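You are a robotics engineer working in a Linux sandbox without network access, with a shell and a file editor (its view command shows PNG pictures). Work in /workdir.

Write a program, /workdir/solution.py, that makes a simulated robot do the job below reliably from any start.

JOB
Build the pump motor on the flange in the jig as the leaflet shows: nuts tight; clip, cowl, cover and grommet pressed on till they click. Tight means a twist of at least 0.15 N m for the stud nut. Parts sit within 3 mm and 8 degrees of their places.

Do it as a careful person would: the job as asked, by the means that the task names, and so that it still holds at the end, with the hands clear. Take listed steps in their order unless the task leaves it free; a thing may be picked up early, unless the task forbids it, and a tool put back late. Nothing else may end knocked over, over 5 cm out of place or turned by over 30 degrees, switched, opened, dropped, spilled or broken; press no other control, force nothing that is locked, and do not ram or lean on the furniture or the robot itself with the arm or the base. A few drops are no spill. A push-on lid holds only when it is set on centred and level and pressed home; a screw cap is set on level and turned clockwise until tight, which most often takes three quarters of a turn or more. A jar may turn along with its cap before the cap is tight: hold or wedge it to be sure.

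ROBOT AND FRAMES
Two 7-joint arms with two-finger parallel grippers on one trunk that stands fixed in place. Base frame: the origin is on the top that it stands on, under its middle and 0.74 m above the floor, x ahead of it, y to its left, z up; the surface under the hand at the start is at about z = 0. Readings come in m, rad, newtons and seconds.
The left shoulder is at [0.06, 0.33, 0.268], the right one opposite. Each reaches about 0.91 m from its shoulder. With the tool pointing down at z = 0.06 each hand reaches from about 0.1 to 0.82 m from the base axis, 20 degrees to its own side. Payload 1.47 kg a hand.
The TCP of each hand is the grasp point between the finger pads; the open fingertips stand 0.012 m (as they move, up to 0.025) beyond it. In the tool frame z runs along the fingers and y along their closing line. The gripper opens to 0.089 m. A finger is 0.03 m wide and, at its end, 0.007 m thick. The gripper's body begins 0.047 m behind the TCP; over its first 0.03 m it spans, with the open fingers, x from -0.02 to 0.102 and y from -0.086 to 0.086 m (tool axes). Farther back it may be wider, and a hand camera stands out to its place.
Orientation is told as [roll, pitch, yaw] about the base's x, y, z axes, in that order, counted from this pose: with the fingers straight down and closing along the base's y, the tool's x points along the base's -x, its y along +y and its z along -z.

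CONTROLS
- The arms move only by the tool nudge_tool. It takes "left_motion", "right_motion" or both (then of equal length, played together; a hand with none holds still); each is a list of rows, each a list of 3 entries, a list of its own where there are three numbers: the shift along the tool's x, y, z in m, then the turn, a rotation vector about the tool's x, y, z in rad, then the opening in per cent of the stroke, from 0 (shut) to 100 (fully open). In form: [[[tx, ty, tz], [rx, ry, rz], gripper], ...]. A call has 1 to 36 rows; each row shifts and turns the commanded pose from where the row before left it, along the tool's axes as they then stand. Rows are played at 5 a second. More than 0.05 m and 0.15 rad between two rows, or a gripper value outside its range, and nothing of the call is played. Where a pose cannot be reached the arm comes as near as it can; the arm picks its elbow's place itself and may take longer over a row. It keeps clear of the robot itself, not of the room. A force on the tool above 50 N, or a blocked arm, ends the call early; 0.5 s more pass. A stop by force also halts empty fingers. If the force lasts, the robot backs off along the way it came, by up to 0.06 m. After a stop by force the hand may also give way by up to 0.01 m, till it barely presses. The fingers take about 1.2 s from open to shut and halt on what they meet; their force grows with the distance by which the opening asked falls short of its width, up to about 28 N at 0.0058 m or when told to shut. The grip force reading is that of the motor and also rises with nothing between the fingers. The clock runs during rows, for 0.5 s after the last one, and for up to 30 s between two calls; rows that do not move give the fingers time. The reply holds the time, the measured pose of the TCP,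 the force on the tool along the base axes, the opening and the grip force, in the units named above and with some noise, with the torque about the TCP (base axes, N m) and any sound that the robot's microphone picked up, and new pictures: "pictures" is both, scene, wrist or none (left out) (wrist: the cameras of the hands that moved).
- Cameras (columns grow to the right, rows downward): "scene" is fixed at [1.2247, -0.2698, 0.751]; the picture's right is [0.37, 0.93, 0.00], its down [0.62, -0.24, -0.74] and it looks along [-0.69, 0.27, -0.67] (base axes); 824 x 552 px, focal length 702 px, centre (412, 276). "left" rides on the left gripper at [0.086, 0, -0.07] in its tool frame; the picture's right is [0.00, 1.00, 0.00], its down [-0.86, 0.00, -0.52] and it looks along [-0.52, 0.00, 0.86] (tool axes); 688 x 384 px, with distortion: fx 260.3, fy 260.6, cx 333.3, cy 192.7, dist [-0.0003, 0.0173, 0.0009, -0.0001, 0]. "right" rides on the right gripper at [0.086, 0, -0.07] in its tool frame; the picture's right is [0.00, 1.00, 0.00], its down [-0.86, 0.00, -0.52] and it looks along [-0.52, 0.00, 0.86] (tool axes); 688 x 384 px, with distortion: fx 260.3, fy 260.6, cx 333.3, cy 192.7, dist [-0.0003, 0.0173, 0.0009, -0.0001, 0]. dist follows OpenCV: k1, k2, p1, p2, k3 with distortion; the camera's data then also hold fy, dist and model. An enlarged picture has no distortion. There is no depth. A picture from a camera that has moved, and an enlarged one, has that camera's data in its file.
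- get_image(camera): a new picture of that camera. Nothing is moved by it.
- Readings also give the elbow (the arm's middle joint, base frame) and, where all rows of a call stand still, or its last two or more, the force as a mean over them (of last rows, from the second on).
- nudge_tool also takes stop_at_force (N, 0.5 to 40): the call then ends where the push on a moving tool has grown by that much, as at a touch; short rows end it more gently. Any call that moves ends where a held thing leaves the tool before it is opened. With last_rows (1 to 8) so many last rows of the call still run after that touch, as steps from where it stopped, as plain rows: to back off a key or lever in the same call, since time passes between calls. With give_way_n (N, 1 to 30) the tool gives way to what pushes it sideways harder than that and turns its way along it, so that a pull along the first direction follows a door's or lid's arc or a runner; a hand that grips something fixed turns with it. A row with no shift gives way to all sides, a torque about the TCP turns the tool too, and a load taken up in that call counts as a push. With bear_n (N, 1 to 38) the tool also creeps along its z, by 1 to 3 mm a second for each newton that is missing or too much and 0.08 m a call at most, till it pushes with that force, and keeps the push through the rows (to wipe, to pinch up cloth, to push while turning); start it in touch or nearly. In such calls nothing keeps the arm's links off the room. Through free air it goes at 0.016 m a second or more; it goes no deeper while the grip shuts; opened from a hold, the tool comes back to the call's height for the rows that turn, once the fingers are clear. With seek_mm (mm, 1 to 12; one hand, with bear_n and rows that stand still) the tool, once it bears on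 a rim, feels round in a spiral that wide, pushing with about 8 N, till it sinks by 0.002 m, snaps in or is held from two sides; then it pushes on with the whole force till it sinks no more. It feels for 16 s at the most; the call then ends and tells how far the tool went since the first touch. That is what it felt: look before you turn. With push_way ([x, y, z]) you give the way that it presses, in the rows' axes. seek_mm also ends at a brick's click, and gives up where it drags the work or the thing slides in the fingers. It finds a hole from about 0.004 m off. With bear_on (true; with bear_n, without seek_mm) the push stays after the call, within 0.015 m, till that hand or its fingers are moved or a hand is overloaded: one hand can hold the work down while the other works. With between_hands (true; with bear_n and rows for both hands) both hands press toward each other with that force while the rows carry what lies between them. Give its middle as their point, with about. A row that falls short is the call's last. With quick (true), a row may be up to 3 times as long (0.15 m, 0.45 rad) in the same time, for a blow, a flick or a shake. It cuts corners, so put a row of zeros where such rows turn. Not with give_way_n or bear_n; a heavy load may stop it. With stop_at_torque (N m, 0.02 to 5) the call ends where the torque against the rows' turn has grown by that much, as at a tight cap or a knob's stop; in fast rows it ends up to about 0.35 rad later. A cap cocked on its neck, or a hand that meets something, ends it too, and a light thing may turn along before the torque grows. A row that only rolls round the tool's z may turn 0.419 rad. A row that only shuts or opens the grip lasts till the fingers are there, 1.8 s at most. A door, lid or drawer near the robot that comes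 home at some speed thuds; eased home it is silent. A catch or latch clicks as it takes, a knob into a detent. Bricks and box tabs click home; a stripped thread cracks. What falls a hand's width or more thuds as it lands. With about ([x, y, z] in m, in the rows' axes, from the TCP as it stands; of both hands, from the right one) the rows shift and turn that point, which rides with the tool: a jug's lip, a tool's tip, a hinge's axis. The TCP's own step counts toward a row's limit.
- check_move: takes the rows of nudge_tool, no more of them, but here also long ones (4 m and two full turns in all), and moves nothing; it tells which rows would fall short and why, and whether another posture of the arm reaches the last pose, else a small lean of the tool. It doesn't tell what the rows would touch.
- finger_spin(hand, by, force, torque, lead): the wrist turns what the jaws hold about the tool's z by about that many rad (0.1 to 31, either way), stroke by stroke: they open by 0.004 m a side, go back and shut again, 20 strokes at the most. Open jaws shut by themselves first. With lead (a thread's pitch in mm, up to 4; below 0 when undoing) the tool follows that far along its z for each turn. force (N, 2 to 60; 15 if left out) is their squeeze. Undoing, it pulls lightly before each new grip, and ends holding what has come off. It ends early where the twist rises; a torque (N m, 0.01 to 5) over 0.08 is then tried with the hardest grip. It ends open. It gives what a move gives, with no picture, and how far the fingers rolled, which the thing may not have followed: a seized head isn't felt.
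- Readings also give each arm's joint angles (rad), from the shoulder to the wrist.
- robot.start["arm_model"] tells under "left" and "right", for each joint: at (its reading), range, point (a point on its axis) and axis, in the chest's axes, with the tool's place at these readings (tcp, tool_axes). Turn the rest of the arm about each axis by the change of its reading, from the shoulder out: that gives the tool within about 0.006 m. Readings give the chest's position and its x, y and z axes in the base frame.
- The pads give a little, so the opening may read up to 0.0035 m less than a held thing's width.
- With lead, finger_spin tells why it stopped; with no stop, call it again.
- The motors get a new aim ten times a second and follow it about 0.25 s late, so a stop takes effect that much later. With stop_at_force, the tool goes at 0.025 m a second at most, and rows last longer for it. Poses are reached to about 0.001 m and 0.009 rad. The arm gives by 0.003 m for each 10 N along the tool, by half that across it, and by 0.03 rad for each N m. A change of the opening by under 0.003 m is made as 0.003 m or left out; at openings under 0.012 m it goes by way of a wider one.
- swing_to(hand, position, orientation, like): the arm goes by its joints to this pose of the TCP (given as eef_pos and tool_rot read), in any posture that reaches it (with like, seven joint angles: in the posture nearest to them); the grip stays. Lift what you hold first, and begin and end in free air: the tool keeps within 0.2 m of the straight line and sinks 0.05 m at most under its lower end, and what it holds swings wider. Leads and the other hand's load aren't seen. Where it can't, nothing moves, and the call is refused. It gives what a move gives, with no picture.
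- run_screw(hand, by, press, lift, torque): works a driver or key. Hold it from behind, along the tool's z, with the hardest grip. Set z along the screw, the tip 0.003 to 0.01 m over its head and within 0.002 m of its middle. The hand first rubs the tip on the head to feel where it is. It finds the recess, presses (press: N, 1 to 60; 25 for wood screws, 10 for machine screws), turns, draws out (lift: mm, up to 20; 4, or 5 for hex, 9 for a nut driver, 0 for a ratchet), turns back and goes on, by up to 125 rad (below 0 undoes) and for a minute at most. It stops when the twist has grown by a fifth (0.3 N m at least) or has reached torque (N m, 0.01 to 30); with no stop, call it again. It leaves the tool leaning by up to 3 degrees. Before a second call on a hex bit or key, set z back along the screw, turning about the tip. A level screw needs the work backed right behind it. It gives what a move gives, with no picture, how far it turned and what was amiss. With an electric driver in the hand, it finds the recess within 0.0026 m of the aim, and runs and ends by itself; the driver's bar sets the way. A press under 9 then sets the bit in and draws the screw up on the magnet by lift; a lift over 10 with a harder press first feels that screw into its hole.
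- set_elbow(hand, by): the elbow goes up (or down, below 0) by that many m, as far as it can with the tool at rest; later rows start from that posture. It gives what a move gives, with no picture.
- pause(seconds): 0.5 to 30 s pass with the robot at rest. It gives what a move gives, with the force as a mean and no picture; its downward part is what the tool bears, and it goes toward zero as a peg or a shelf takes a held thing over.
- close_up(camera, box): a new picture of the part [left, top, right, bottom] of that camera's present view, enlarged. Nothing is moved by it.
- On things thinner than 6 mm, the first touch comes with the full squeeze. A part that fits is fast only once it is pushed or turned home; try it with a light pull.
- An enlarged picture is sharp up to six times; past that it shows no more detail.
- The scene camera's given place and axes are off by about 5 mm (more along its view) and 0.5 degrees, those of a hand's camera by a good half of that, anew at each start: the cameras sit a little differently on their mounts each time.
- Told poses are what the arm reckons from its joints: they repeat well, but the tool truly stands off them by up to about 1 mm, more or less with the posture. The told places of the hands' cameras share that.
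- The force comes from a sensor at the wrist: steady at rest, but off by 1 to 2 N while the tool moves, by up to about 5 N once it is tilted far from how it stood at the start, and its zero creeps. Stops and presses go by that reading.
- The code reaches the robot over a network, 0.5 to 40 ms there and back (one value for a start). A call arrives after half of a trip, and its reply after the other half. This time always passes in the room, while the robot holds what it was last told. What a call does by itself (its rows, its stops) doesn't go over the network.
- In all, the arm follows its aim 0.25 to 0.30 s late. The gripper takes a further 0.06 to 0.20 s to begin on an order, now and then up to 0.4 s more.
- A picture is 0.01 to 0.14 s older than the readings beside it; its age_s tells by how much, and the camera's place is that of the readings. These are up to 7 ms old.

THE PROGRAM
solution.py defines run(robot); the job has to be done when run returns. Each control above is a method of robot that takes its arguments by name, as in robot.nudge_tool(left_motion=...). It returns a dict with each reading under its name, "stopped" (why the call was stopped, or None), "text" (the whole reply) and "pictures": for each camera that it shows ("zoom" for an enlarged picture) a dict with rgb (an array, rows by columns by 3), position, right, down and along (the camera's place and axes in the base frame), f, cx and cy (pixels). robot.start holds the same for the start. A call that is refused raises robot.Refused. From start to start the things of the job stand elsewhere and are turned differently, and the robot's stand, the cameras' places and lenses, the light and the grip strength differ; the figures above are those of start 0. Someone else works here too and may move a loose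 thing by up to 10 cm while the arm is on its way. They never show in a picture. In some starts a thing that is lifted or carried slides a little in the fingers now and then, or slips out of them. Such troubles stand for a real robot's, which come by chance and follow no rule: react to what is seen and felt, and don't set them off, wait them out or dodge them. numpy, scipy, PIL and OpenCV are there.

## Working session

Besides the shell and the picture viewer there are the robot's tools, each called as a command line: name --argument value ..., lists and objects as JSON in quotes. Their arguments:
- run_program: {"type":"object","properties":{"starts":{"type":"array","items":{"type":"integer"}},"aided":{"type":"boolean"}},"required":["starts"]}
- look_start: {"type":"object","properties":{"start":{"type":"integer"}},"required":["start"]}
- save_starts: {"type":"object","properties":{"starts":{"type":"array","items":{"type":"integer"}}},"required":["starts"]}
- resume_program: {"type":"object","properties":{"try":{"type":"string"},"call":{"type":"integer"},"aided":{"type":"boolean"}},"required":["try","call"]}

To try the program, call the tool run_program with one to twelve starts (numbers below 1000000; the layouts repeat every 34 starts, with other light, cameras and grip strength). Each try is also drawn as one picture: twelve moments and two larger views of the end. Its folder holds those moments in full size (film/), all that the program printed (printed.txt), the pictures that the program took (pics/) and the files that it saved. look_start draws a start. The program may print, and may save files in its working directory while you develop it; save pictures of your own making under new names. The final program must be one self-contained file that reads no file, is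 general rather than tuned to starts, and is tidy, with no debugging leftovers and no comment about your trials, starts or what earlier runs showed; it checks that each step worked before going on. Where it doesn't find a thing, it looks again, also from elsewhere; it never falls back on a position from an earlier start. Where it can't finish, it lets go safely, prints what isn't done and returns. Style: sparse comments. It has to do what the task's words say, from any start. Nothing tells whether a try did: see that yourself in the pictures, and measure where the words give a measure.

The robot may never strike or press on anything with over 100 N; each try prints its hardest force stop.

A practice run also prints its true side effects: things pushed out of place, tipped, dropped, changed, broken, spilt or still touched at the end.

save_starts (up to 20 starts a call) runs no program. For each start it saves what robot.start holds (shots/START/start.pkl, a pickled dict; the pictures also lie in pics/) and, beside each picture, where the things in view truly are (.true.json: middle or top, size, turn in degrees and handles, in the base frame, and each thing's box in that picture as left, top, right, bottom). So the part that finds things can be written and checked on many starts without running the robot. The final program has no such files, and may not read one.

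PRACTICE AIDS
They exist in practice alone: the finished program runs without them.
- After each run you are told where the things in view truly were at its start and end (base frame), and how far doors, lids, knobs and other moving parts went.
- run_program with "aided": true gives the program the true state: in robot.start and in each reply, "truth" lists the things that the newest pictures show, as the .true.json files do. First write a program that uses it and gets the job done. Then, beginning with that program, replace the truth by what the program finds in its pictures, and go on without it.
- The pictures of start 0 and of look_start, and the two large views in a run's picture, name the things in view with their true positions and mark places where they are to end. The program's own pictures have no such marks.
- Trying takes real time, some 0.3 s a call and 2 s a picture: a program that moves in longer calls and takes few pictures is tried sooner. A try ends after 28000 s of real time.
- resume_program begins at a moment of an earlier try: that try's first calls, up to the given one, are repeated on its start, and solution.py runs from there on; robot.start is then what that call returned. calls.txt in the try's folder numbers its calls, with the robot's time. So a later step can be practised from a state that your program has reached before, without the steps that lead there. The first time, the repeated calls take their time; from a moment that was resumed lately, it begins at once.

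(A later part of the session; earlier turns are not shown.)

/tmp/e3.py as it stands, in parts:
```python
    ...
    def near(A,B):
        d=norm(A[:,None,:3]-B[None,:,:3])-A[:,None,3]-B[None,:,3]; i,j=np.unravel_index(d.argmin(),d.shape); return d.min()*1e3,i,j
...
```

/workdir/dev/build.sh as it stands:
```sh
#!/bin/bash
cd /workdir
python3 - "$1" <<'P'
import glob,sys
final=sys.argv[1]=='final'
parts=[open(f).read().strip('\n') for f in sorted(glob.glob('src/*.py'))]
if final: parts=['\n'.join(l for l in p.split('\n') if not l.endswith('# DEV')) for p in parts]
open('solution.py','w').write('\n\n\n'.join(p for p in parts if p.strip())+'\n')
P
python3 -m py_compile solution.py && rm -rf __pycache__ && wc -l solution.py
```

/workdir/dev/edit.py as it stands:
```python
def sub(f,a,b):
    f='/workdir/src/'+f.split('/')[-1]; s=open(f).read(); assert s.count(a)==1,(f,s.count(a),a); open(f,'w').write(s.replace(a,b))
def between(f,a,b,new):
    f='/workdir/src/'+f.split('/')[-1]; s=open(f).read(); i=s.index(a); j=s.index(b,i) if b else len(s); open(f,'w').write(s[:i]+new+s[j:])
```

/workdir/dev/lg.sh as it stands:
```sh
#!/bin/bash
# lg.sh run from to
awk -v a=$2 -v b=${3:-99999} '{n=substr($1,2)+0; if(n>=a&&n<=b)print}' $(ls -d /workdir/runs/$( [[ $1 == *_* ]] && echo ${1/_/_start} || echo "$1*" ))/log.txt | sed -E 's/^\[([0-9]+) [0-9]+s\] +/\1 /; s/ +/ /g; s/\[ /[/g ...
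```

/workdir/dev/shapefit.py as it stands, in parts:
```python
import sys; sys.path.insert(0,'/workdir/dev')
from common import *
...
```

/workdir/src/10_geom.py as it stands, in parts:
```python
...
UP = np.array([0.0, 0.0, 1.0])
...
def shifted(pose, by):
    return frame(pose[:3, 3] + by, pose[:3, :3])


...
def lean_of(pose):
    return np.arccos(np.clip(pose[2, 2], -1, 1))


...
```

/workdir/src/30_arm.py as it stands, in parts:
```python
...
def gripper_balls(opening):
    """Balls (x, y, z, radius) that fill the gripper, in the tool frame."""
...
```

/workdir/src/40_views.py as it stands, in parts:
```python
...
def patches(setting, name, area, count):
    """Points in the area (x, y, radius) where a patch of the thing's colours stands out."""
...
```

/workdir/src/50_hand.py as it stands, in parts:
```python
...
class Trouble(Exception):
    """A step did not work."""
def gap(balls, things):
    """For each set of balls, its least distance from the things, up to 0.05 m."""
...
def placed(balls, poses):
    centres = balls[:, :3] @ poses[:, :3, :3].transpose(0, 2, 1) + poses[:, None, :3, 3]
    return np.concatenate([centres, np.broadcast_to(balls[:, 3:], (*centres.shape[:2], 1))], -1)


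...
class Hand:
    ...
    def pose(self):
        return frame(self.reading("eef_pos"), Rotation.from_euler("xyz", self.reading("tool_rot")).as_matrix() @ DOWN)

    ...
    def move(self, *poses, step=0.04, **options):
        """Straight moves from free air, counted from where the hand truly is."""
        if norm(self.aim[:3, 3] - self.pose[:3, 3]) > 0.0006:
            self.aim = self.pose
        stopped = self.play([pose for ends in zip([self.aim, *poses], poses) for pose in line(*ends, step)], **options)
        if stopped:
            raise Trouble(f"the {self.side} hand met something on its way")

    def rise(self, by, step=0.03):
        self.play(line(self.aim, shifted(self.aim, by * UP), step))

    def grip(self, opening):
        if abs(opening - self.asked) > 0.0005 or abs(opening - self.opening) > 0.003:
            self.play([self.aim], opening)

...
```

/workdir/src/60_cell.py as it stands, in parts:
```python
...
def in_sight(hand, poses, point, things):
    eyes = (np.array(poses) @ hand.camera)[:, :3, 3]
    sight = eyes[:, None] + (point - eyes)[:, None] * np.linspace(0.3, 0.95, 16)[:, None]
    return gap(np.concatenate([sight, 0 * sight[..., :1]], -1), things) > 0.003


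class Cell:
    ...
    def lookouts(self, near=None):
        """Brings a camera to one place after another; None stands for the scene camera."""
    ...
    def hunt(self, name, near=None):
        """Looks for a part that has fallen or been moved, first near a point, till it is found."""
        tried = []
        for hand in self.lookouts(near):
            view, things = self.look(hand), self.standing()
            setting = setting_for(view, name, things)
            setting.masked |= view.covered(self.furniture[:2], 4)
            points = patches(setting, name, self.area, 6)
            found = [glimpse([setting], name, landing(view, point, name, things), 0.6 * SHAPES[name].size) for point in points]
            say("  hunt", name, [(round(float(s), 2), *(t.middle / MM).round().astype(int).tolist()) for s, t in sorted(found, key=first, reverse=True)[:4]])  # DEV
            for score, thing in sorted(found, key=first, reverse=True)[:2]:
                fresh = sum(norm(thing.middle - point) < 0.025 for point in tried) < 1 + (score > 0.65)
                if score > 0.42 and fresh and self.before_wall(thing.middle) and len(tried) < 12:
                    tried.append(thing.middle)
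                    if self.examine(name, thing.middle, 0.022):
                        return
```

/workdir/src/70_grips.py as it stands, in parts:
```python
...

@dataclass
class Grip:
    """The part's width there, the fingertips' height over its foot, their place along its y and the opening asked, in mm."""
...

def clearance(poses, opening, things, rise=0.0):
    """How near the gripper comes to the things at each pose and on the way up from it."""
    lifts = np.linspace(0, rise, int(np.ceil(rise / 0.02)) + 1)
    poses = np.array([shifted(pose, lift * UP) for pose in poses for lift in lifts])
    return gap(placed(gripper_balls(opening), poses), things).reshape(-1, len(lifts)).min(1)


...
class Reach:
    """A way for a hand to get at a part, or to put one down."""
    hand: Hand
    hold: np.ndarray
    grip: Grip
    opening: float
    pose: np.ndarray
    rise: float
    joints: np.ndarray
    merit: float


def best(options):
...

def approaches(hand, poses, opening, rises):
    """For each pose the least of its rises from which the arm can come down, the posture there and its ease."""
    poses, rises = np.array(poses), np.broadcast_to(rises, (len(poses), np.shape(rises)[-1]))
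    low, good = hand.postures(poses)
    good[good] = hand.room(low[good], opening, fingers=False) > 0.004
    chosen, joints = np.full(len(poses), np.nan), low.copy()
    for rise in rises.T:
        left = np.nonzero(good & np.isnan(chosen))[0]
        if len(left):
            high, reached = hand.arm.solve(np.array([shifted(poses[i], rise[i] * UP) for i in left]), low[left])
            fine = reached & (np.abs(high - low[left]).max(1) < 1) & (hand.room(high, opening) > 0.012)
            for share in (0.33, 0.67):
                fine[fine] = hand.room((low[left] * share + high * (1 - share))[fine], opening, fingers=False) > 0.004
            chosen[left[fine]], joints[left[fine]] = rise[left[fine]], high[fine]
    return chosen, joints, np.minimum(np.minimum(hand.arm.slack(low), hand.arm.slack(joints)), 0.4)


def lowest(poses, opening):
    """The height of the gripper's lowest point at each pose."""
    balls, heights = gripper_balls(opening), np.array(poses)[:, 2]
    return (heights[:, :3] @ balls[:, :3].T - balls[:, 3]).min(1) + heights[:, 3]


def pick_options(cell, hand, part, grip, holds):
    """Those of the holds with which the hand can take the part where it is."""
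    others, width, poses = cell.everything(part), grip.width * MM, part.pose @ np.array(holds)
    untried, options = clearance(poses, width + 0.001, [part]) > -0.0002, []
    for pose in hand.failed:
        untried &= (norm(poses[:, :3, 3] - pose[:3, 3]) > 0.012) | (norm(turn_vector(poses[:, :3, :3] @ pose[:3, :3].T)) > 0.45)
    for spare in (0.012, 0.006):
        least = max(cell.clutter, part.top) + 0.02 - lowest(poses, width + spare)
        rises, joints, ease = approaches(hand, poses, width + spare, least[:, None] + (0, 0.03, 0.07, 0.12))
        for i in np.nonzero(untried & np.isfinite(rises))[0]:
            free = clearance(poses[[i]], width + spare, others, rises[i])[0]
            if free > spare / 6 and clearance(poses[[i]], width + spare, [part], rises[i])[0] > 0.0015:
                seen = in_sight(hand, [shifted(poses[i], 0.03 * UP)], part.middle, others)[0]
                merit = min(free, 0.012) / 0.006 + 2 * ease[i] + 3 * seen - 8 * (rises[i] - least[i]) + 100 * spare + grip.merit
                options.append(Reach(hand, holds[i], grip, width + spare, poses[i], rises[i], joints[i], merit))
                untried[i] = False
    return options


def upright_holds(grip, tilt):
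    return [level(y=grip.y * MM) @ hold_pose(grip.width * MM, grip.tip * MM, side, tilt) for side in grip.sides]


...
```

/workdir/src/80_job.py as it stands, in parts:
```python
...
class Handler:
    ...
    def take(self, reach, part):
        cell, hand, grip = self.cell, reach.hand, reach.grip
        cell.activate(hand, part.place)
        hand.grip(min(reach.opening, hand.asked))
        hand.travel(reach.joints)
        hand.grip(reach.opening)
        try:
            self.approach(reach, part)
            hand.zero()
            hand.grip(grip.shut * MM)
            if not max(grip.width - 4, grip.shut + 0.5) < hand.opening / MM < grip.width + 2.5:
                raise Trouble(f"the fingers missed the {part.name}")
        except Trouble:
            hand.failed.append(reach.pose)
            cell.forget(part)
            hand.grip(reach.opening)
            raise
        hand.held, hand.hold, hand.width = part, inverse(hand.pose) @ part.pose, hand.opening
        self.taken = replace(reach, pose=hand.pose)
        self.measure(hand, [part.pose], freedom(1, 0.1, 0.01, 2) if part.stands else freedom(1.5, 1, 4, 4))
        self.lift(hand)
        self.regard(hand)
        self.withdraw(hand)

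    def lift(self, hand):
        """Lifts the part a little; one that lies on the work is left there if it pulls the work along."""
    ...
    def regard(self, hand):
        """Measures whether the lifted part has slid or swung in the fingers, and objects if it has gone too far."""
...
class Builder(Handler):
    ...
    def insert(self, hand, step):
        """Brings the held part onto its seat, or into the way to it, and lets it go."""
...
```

```bash
cd /workdir && W=200 dev/lg.sh 034_16 843 848;  W=160 dev/lg.sh 034_16 893 900; for r in runs/034_*; do echo $r; grep -h "left the tool" $r/log.txt | cut -c1-220; done; sed -n '731p;778p' runs/034_start16/calls.txt | cut -c1-600
```

```text
843 r t 1427.5 p [450.6 -200. 69.6] err [-0.11 0.16 -0.13] a [-0.4 -0.1 0.2] F [-0.3 0.2 0.1] w 20.3/27N T [-0.07 -0.06 -0.03]
844 held capacitor 0.84 0 [0.29 0.77 -0.12] [-0.67 0.2 -0.]
844 slide 0.41 swing 0.96
845 r t 1428.7 p [450.8 -200.5 101.7] err [0.09 -0.34 0.24] a [-0.4 -0.1 0.2] F [-0.1 0.2 0.2] w 20.3/28N T [-0.06 -0.03 -0.01]
845 insert capacitor camera -119.81 merit 0.45
846 r t 1433.4 p [456.5 -183.8 101.4] err [0.21 -0.39 -0.3] a [-0.1 0.2 0.1] F [-0.1 0.1 0.2] w 20.3/28N T [-0.06 -0.03 -0.01]
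847 r t 1434.9 p [455.8 -183.8 217.9] err [-53.26 -188.19 56.83] a [-0.1 0.2 -0.1] F [-0.3 0.2 0.] w 0.0/23N T [-0.06 -0.04 -0.02] heard: thud stopped in row 5 (right hand): the held thing left the to
848 r t 1436.3 p [456.1 -183.8 218.1] err [0.3 0. 0.2] a [0. 0. 0.] F [-0.2 0. 0.3] w 24.8/0N T [-0.03 -0.04 -0.03]
848 TROUBLE the capacitor slipped out of the right hand
893 r t 1493.5 p [474.9 -200.4 62.5] err [0.22 0.21 0.78] a [0.1 -0.3 -0.2] F [-0.2 0.1 -0.1] w 20.3/28N T [-0.04 -0.05 -0.02]
894 r t 1494.2 p [474.6 -200.5 70.4] err [-0.08 0.11 0.68] a [0.1 -0.3 -0.2] F [-0.5 0.1 0.2] w 20.3/28N T [-0.06 -0.09 -0.03]
895 held capacitor 0.84 0 [0.21 -0.86 -0.21] [0.93 0.2 0.]
895 slide 0.5 swing 1.24
896 r t 1495.4 p [474.7 -200.3 101.3] err [0.02 0.31 0.4] a [0.1 -0.3 -0.2] F [-0.2 0.1 0.] w 20.3/28N T [-0.06 -0.05 -0.02]
896 insert capacitor camera -90.18 merit 0.61
897 r t 1497.1 p [476.7 -187.9 101.3] err [0.05 0.41 0.] a [0.1 0. 0.1] F [-0.3 0.1 -0.1] w 20.3/28N T [-0.04 -0.06 -0.02]
898 r t 1501.1 p [508.7 4.4 161.] err [0.18 -0.13 -0.27] a [0.1 0. 0.1] F [-0.3 0.2 0.1] w 20.3/28N T [-0.08 -0.06 -0.02]
899 jig 0.61 [0.11 -1.11 -0.5] -0.18
900 mate stator 0.63 [-0.63 -0.57 41.99 -10.23 -55.36 89.88] -0.21
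runs/034_start1
[321 528s]      r t 342.2 p [400.3 -53.2 142.2] err [ 0.3 -0.6  0.7] a [-0.1  0.1  0.2] F [ 0.2 -0.3  0.5] w 19.5/0N T [0.01 0.02 0.01] q [-0.11  0.16] stopped in row 3 (right hand): the held thing left the tool; the com
runs/034_start10
[124 196s]      l t 118.8 p [388.5 177.6 124.3] err [ 0.8 -0.1  1.3] a [-0.1  0.  -0.1] F [1.3 0.4 2.4] w 55.1/1N T [ 0.05 -0.08 -0.01] q [ 0.   -0.86] stopped in row 1 (left hand): the held thing left the tool; the comm
runs/034_start11
[121 180s]      r t 105.4 p [146.1  59.7 187.5] err [0.1  0.79 0.43] a [-0.3  0.1  0. ] F [ 0.  -0.1 -0.3] w 15.1/2N T [0.01 0.01 0.  ] q [0.01 0.59] heard: thud stopped in row 9 (right hand): the held thing left the too
[162 316s]      r t 193.7 p [ 389.8 -105.9  124.3] err [1.66 1.47 4.62] a [ 0.1 -0.2 -0.3] F [ 0.3 -0.7  1.3] w 54.8/0N T [-0.03  0.    0.02] q [-0.01 -0.71] stopped in row 1 (right hand): the held thing left the tool; t
[318 570s]      r t 398.3 p [ 474.6 -228.    97.5] err [-0.3   0.02  0.36] a [ 0.1 -0.1 -0.2] F [ 0.6  0.2 -0.4] w 28.1/2N T [-0.04  0.07 -0.02] q [-0.12 -0.5 ] stopped in row 3 (right hand): the held thing left the tool
[369 694s]      r t 476.7 p [ 390.2 -108.4  141.5] err [ 5.15  2.45 17.83] a [ 0.5 -0.5 -0.2] F [-0.9  0.1  2.1] w 19.9/0N T [ 0.01  0.06 -0.01] q [0.03 0.59] stopped in row 1 (right hand): the held thing left the tool; 
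[375 718s]      r t 483.1 p [ 390.1 -109.3  141.7] err [0.  0.5 0.4] a [ 0.1 -0.1  0.1] F [0.3 0.5 0.6] w 19.9/0N T [-0.02  0.04 -0.01] q [0.03 0.58] stopped in row 3 (right hand): the held thing left the tool; the comma
[654 2278s]      r t 1230.3 p [ 553.2 -104.7   97. ] err [-0.13 -0.06  0.58] a [-0.2 -0.1  0. ] F [-0.1  0.4 -0.4] w 45.1/1N T [-0.06  0.   -0.01] q [-0.01  1.48] stopped in row 3 (right hand): the held thing left the to
runs/034_start12
runs/034_start13
[143 228s]      r t 147.5 p [498.9 -50.4 123.8] err [-1.7 -0.3  0.2] a [0.2 0.  0.2] F [0.3 0.  0.6] w 55.2/0N T [0.02 0.05 0.  ] q [0.01 2.66] stopped in row 1 (right hand): the held thing left the tool; the commanded p
runs/034_start15
[328 565s]      r t 336.2 p [ 350.8 -143.3  141.2] err [-0.4  0.4  0.1] a [ 0.4  0.1 -0.1] F [0.2 0.7 0.7] w 11.6/0N T [-0.02  0.01  0.01] q [0.03 0.55] stopped in row 3 (right hand): the held thing left the tool; the co
[449 1446s]      l t 762.8 p [219.7 -99.8 195. ] err [-167.01    8.72   15.42] a [-0.1 -0.2  0. ] F [0.6 0.6 0.1] w 0.0/20N T [-0.12  0.1   0.  ] q [0.12 2.52] heard: thud stopped in row 5 (left hand): the held thing lef
[473 1478s]      l t 791.3 p [ 230.3 -102.4  200.4] err [-155.91    6.75   21.2 ] a [ 0.  0. -0.] F [0.4 0.3 0. ] w 0.0/22N T [-0.11  0.07  0.  ] q [ 0.04 -0.9 ] heard: thud stopped in row 6 (left hand): the held thing l
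runs/034_start16
[80 117s]      r t 61.7 p [611.7 -50.  149.4] err [  0.48  -0.51 -28.4 ] a [0.1 0.1 0.2] F [ 0.2  0.1 -0.2] w 0.0/17N T [-0.03  0.02  0.  ] q [ 0.   -0.58] stopped in row 8 (right hand): the held thing left the tool; the
[156 246s]      r t 161.9 p [497.3 -48.6 124.3] err [-0.05  2.78  7.68] a [-0.4 -0.7 -0. ] F [-1.8  0.6  3.4] w 51.4/1N T [-0.08  0.08 -0.06] q [-0.    2.69] stopped in row 1 (right hand): the held thing left the tool; t
[366 601s]      r t 427.7 p [445.3  80.7  97.3] err [-0.26  2.32 -0.2 ] a [-0.2  0.1 -2.8] F [0.3 0.  0.6] w 0.0/22N T [-0.02  0.01 -0.01] q [0.04 1.15] stopped (right hand): the held thing left the tool; the commanded p
[731 2215s]      r t 1275.2 p [ 518.6 -140.3  224.6] err [  10.6  -144.46   63.83] a [-0.1  0.1 -0. ] F [-0.2  0.2  0.2] w 0.0/23N T [-0.06 -0.05  0.  ] q [ 0.12 -0.62] heard: thud stopped in row 8 (right hand): the held
[778 2285s]      r t 1337.3 p [516.3 -84.9 223.6] err [  7.29 -89.52  62.43] a [-0.1  0.1 -0.2] F [ 0.  -0.2  0.2] w 0.0/22N T [-0.02 -0.04 -0.02] q [ 0.15 -0.53] heard: thud stopped in row 10 (right hand): the held thin
[847 2396s]      r t 1434.9 p [ 455.8 -183.8  217.9] err [ -53.26 -188.19   56.83] a [-0.1  0.2 -0.1] F [-0.3  0.2  0. ] w 0.0/23N T [-0.06 -0.04 -0.02] q [-0.  -0.7] heard: thud stopped in row 5 (right hand): the held t
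runs/034_start8
731 1275.2 s nudge_tool
778 1337.3 s nudge_tool
```

```bash
cd /workdir && cp -r src /tmp/src_034 && cat > /tmp/e.py <<'E'
import sys; sys.path.insert(0,'/workdir/dev')
from edit import *
f='50_hand.py'
sub(f,'''        if stopped:
            raise Trouble(f"the {self.side} hand met something on its way")
''','''        if stopped == "out of reach":
            self.shunned.append(self.joints)
        if stopped:
            raise Trouble(f"the {self.side} hand is stopped on its way")
''')
f='70_grips.py'
between(f,'def clearance(','@dataclass\nclass Reach','''def above(pose, rise, aside=0.0):
    """The pose raised, and drawn aside the way the tool leans."""
    return shifted(pose, rise * UP - aside * pose[:3, 2] * (1, 1, 0))


def clearance(poses, opening, things, rise=0.0, aside=0.0):
    """How near the gripper comes to the things at each pose and on the way up from it."""
    lifts = np.linspace(0, rise, int(np.ceil((rise + aside) / 0.02)) + 1)
    poses = np.array([above(pose, lift, np.interp(lift, (0.02, max(rise, 0.03)), (0, aside))) for pose in poses for lift in lifts])
    return gap(placed(gripper_balls(opening), poses), things).reshape(-1, len(lifts)).min(1)


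''')
sub(f,'''    joints: np.ndarray
    merit: float
''','''    joints: np.ndarray
    merit: float
    aside: float = 0
''')
sub(f,"def approaches(hand, poses, opening, rises):","def approaches(hand, poses, opening, rises, aside=0.0):")
sub(f,"np.array([shifted(poses[i], rise[i] * UP) for i in left])","np.array([above(poses[i], rise[i], aside) for i in left])")
between(f,'    for spare in (0.012, 0.006):','def upright_holds','''    for spare, aside in ((0.012, 0), (0.006, 0), (0.006, 0.06)):
        if aside and (options or lean_of(poses[0]) > 2.5):
            break
        least = max(cell.clutter, part.top) + 0.02 - lowest(poses, width + spare)
        rises, joints, ease = approaches(hand, poses, width + spare, least[:, None] + (0, 0.03, 0.07, 0.12), aside)
        for i in np.nonzero(untried & np.isfinite(rises))[0]:
            free = clearance(poses[[i]], width + spare, others, rises[i], aside)[0]
            if free > spare / 6 and clearance(poses[[i]], width + spare, [part], rises[i], aside)[0] > 0.0015:
                seen = in_sight(hand, [above(poses[i], 0.03)], part.middle, others)[0]
                merit = min(free, 0.012) / 0.006 + 2 * ease[i] + 3 * seen - 8 * (rises[i] - least[i]) + 100 * spare + grip.merit
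                options.append(Reach(hand, holds[i], grip, width + spare, poses[i], rises[i], joints[i], merit, aside))
                untried[i] = False
    return options


''')
f='80_job.py'
sub(f,'''        self.lift(hand)
        self.regard(hand)
''','''        self.lift(hand)
        if reach.aside:
            hand.move(above(reach.pose, reach.rise, reach.aside), step=0.015)
        self.regard(hand)
''')
f='60_cell.py'
sub(f,"        for hand in self.lookouts(near):\n            view, things","        for count, hand in enumerate(self.lookouts(near)):\n            view, things")
sub(f,"            points = patches(setting, name, self.area, 6)\n","            points = patches(setting, name, self.area if near is None or count > 3 else np.r_[near[:2], 0.3], 6)\n")
E
python3 /tmp/e.py; sed -i 's/if aside and (options or lean_of(poses\[0\]) > 2.5):/if aside and options:/' src/70_grips.py; grep -n "def patches" -A22 src/*.py; dev/build.sh; cd dev; python3 t11.py clip mast;  python3 t11.py clip col
```

```text
src/40_views.py:243:def patches(setting, name, area, count):
src/40_views.py-244-    """Points in the area (x, y, radius) where a patch of the thing's colours stands out."""
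src/40_views.py-245-    view = setting.view
src/40_views.py-246-    _, height, width = LOOKS[name]
src/40_views.py-247-    cell = max(width / 4, 0.002)
src/40_views.py-248-    steps = np.arange(-area[2] - 3 * width, area[2] + 3 * width, cell)
src/40_views.py-249-    points = grid(area[0] + steps, area[1] + steps, (height,)).reshape(len(steps), len(steps), 3)
src/40_views.py-250-    pixels = view.pixels(points)
src/40_views.py-251-    paint = sample(setting.paint(name) * ~setting.masked, pixels) * view.inside(pixels)
src/40_views.py-252-    paint = blurred(paint, 0.55 * width / cell) - blurred(paint, 1.5 * width / cell)
src/40_views.py-253-    near = np.ones((2 * int(width / cell) + 1,) * 2, np.uint8)
src/40_views.py-254-    peaks = (paint >= cv2.dilate(paint, near)) & (paint > 0.07) & (norm(points[..., :2] - area[:2]) < area[2])
src/40_views.py-255-    return points[peaks][np.argsort(-paint[peaks])[:count]]
src/40_views.py-256-
src/40_views.py-257-
src/40_views.py-258-def spot(setting, name, area, count=5):
src/40_views.py-259-    """Likely upright things of this kind in the area, with their scores."""
src/40_views.py-260-    reach = {"stator": 0.035, "jig": 0.03, "rotor": 0.016}.get(name, 0.01)
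src/40_views.py-261-    points = patches(setting, name, area, count)
src/40_views.py-262-    return [settle(setting, Thing(name, level(*point[:2])), reach) for point in points]
src/40_views.py-263-
src/40_views.py-264-
src/40_views.py-265-def evidence(views, colour, points):
2406 solution.py
clip mast [  0. -15. -30. -45. -60. -90.]
0.075 s45l s45l s45l s45l s54l P15l
0.085 s45l s45l s45l P30l P15l P15l
0.095 s29l s45l P30l P15l P15l P15l
0.11 s29l P30l P15l P15l P00l P15l
clip col [-60. -30.   0.  30.  60.  90. 120. 150.]
0.09 ---- ---- ---- s54l s54l ---- ---- ----
0.1 s45r s45r s45l s29l s29l s29l s54l s54r
0.115 s45r P15l P30l P15l P15l P15l P15l s45r
0.13 s45l P15l P15l P15l P00l P00l P00l s54r
```

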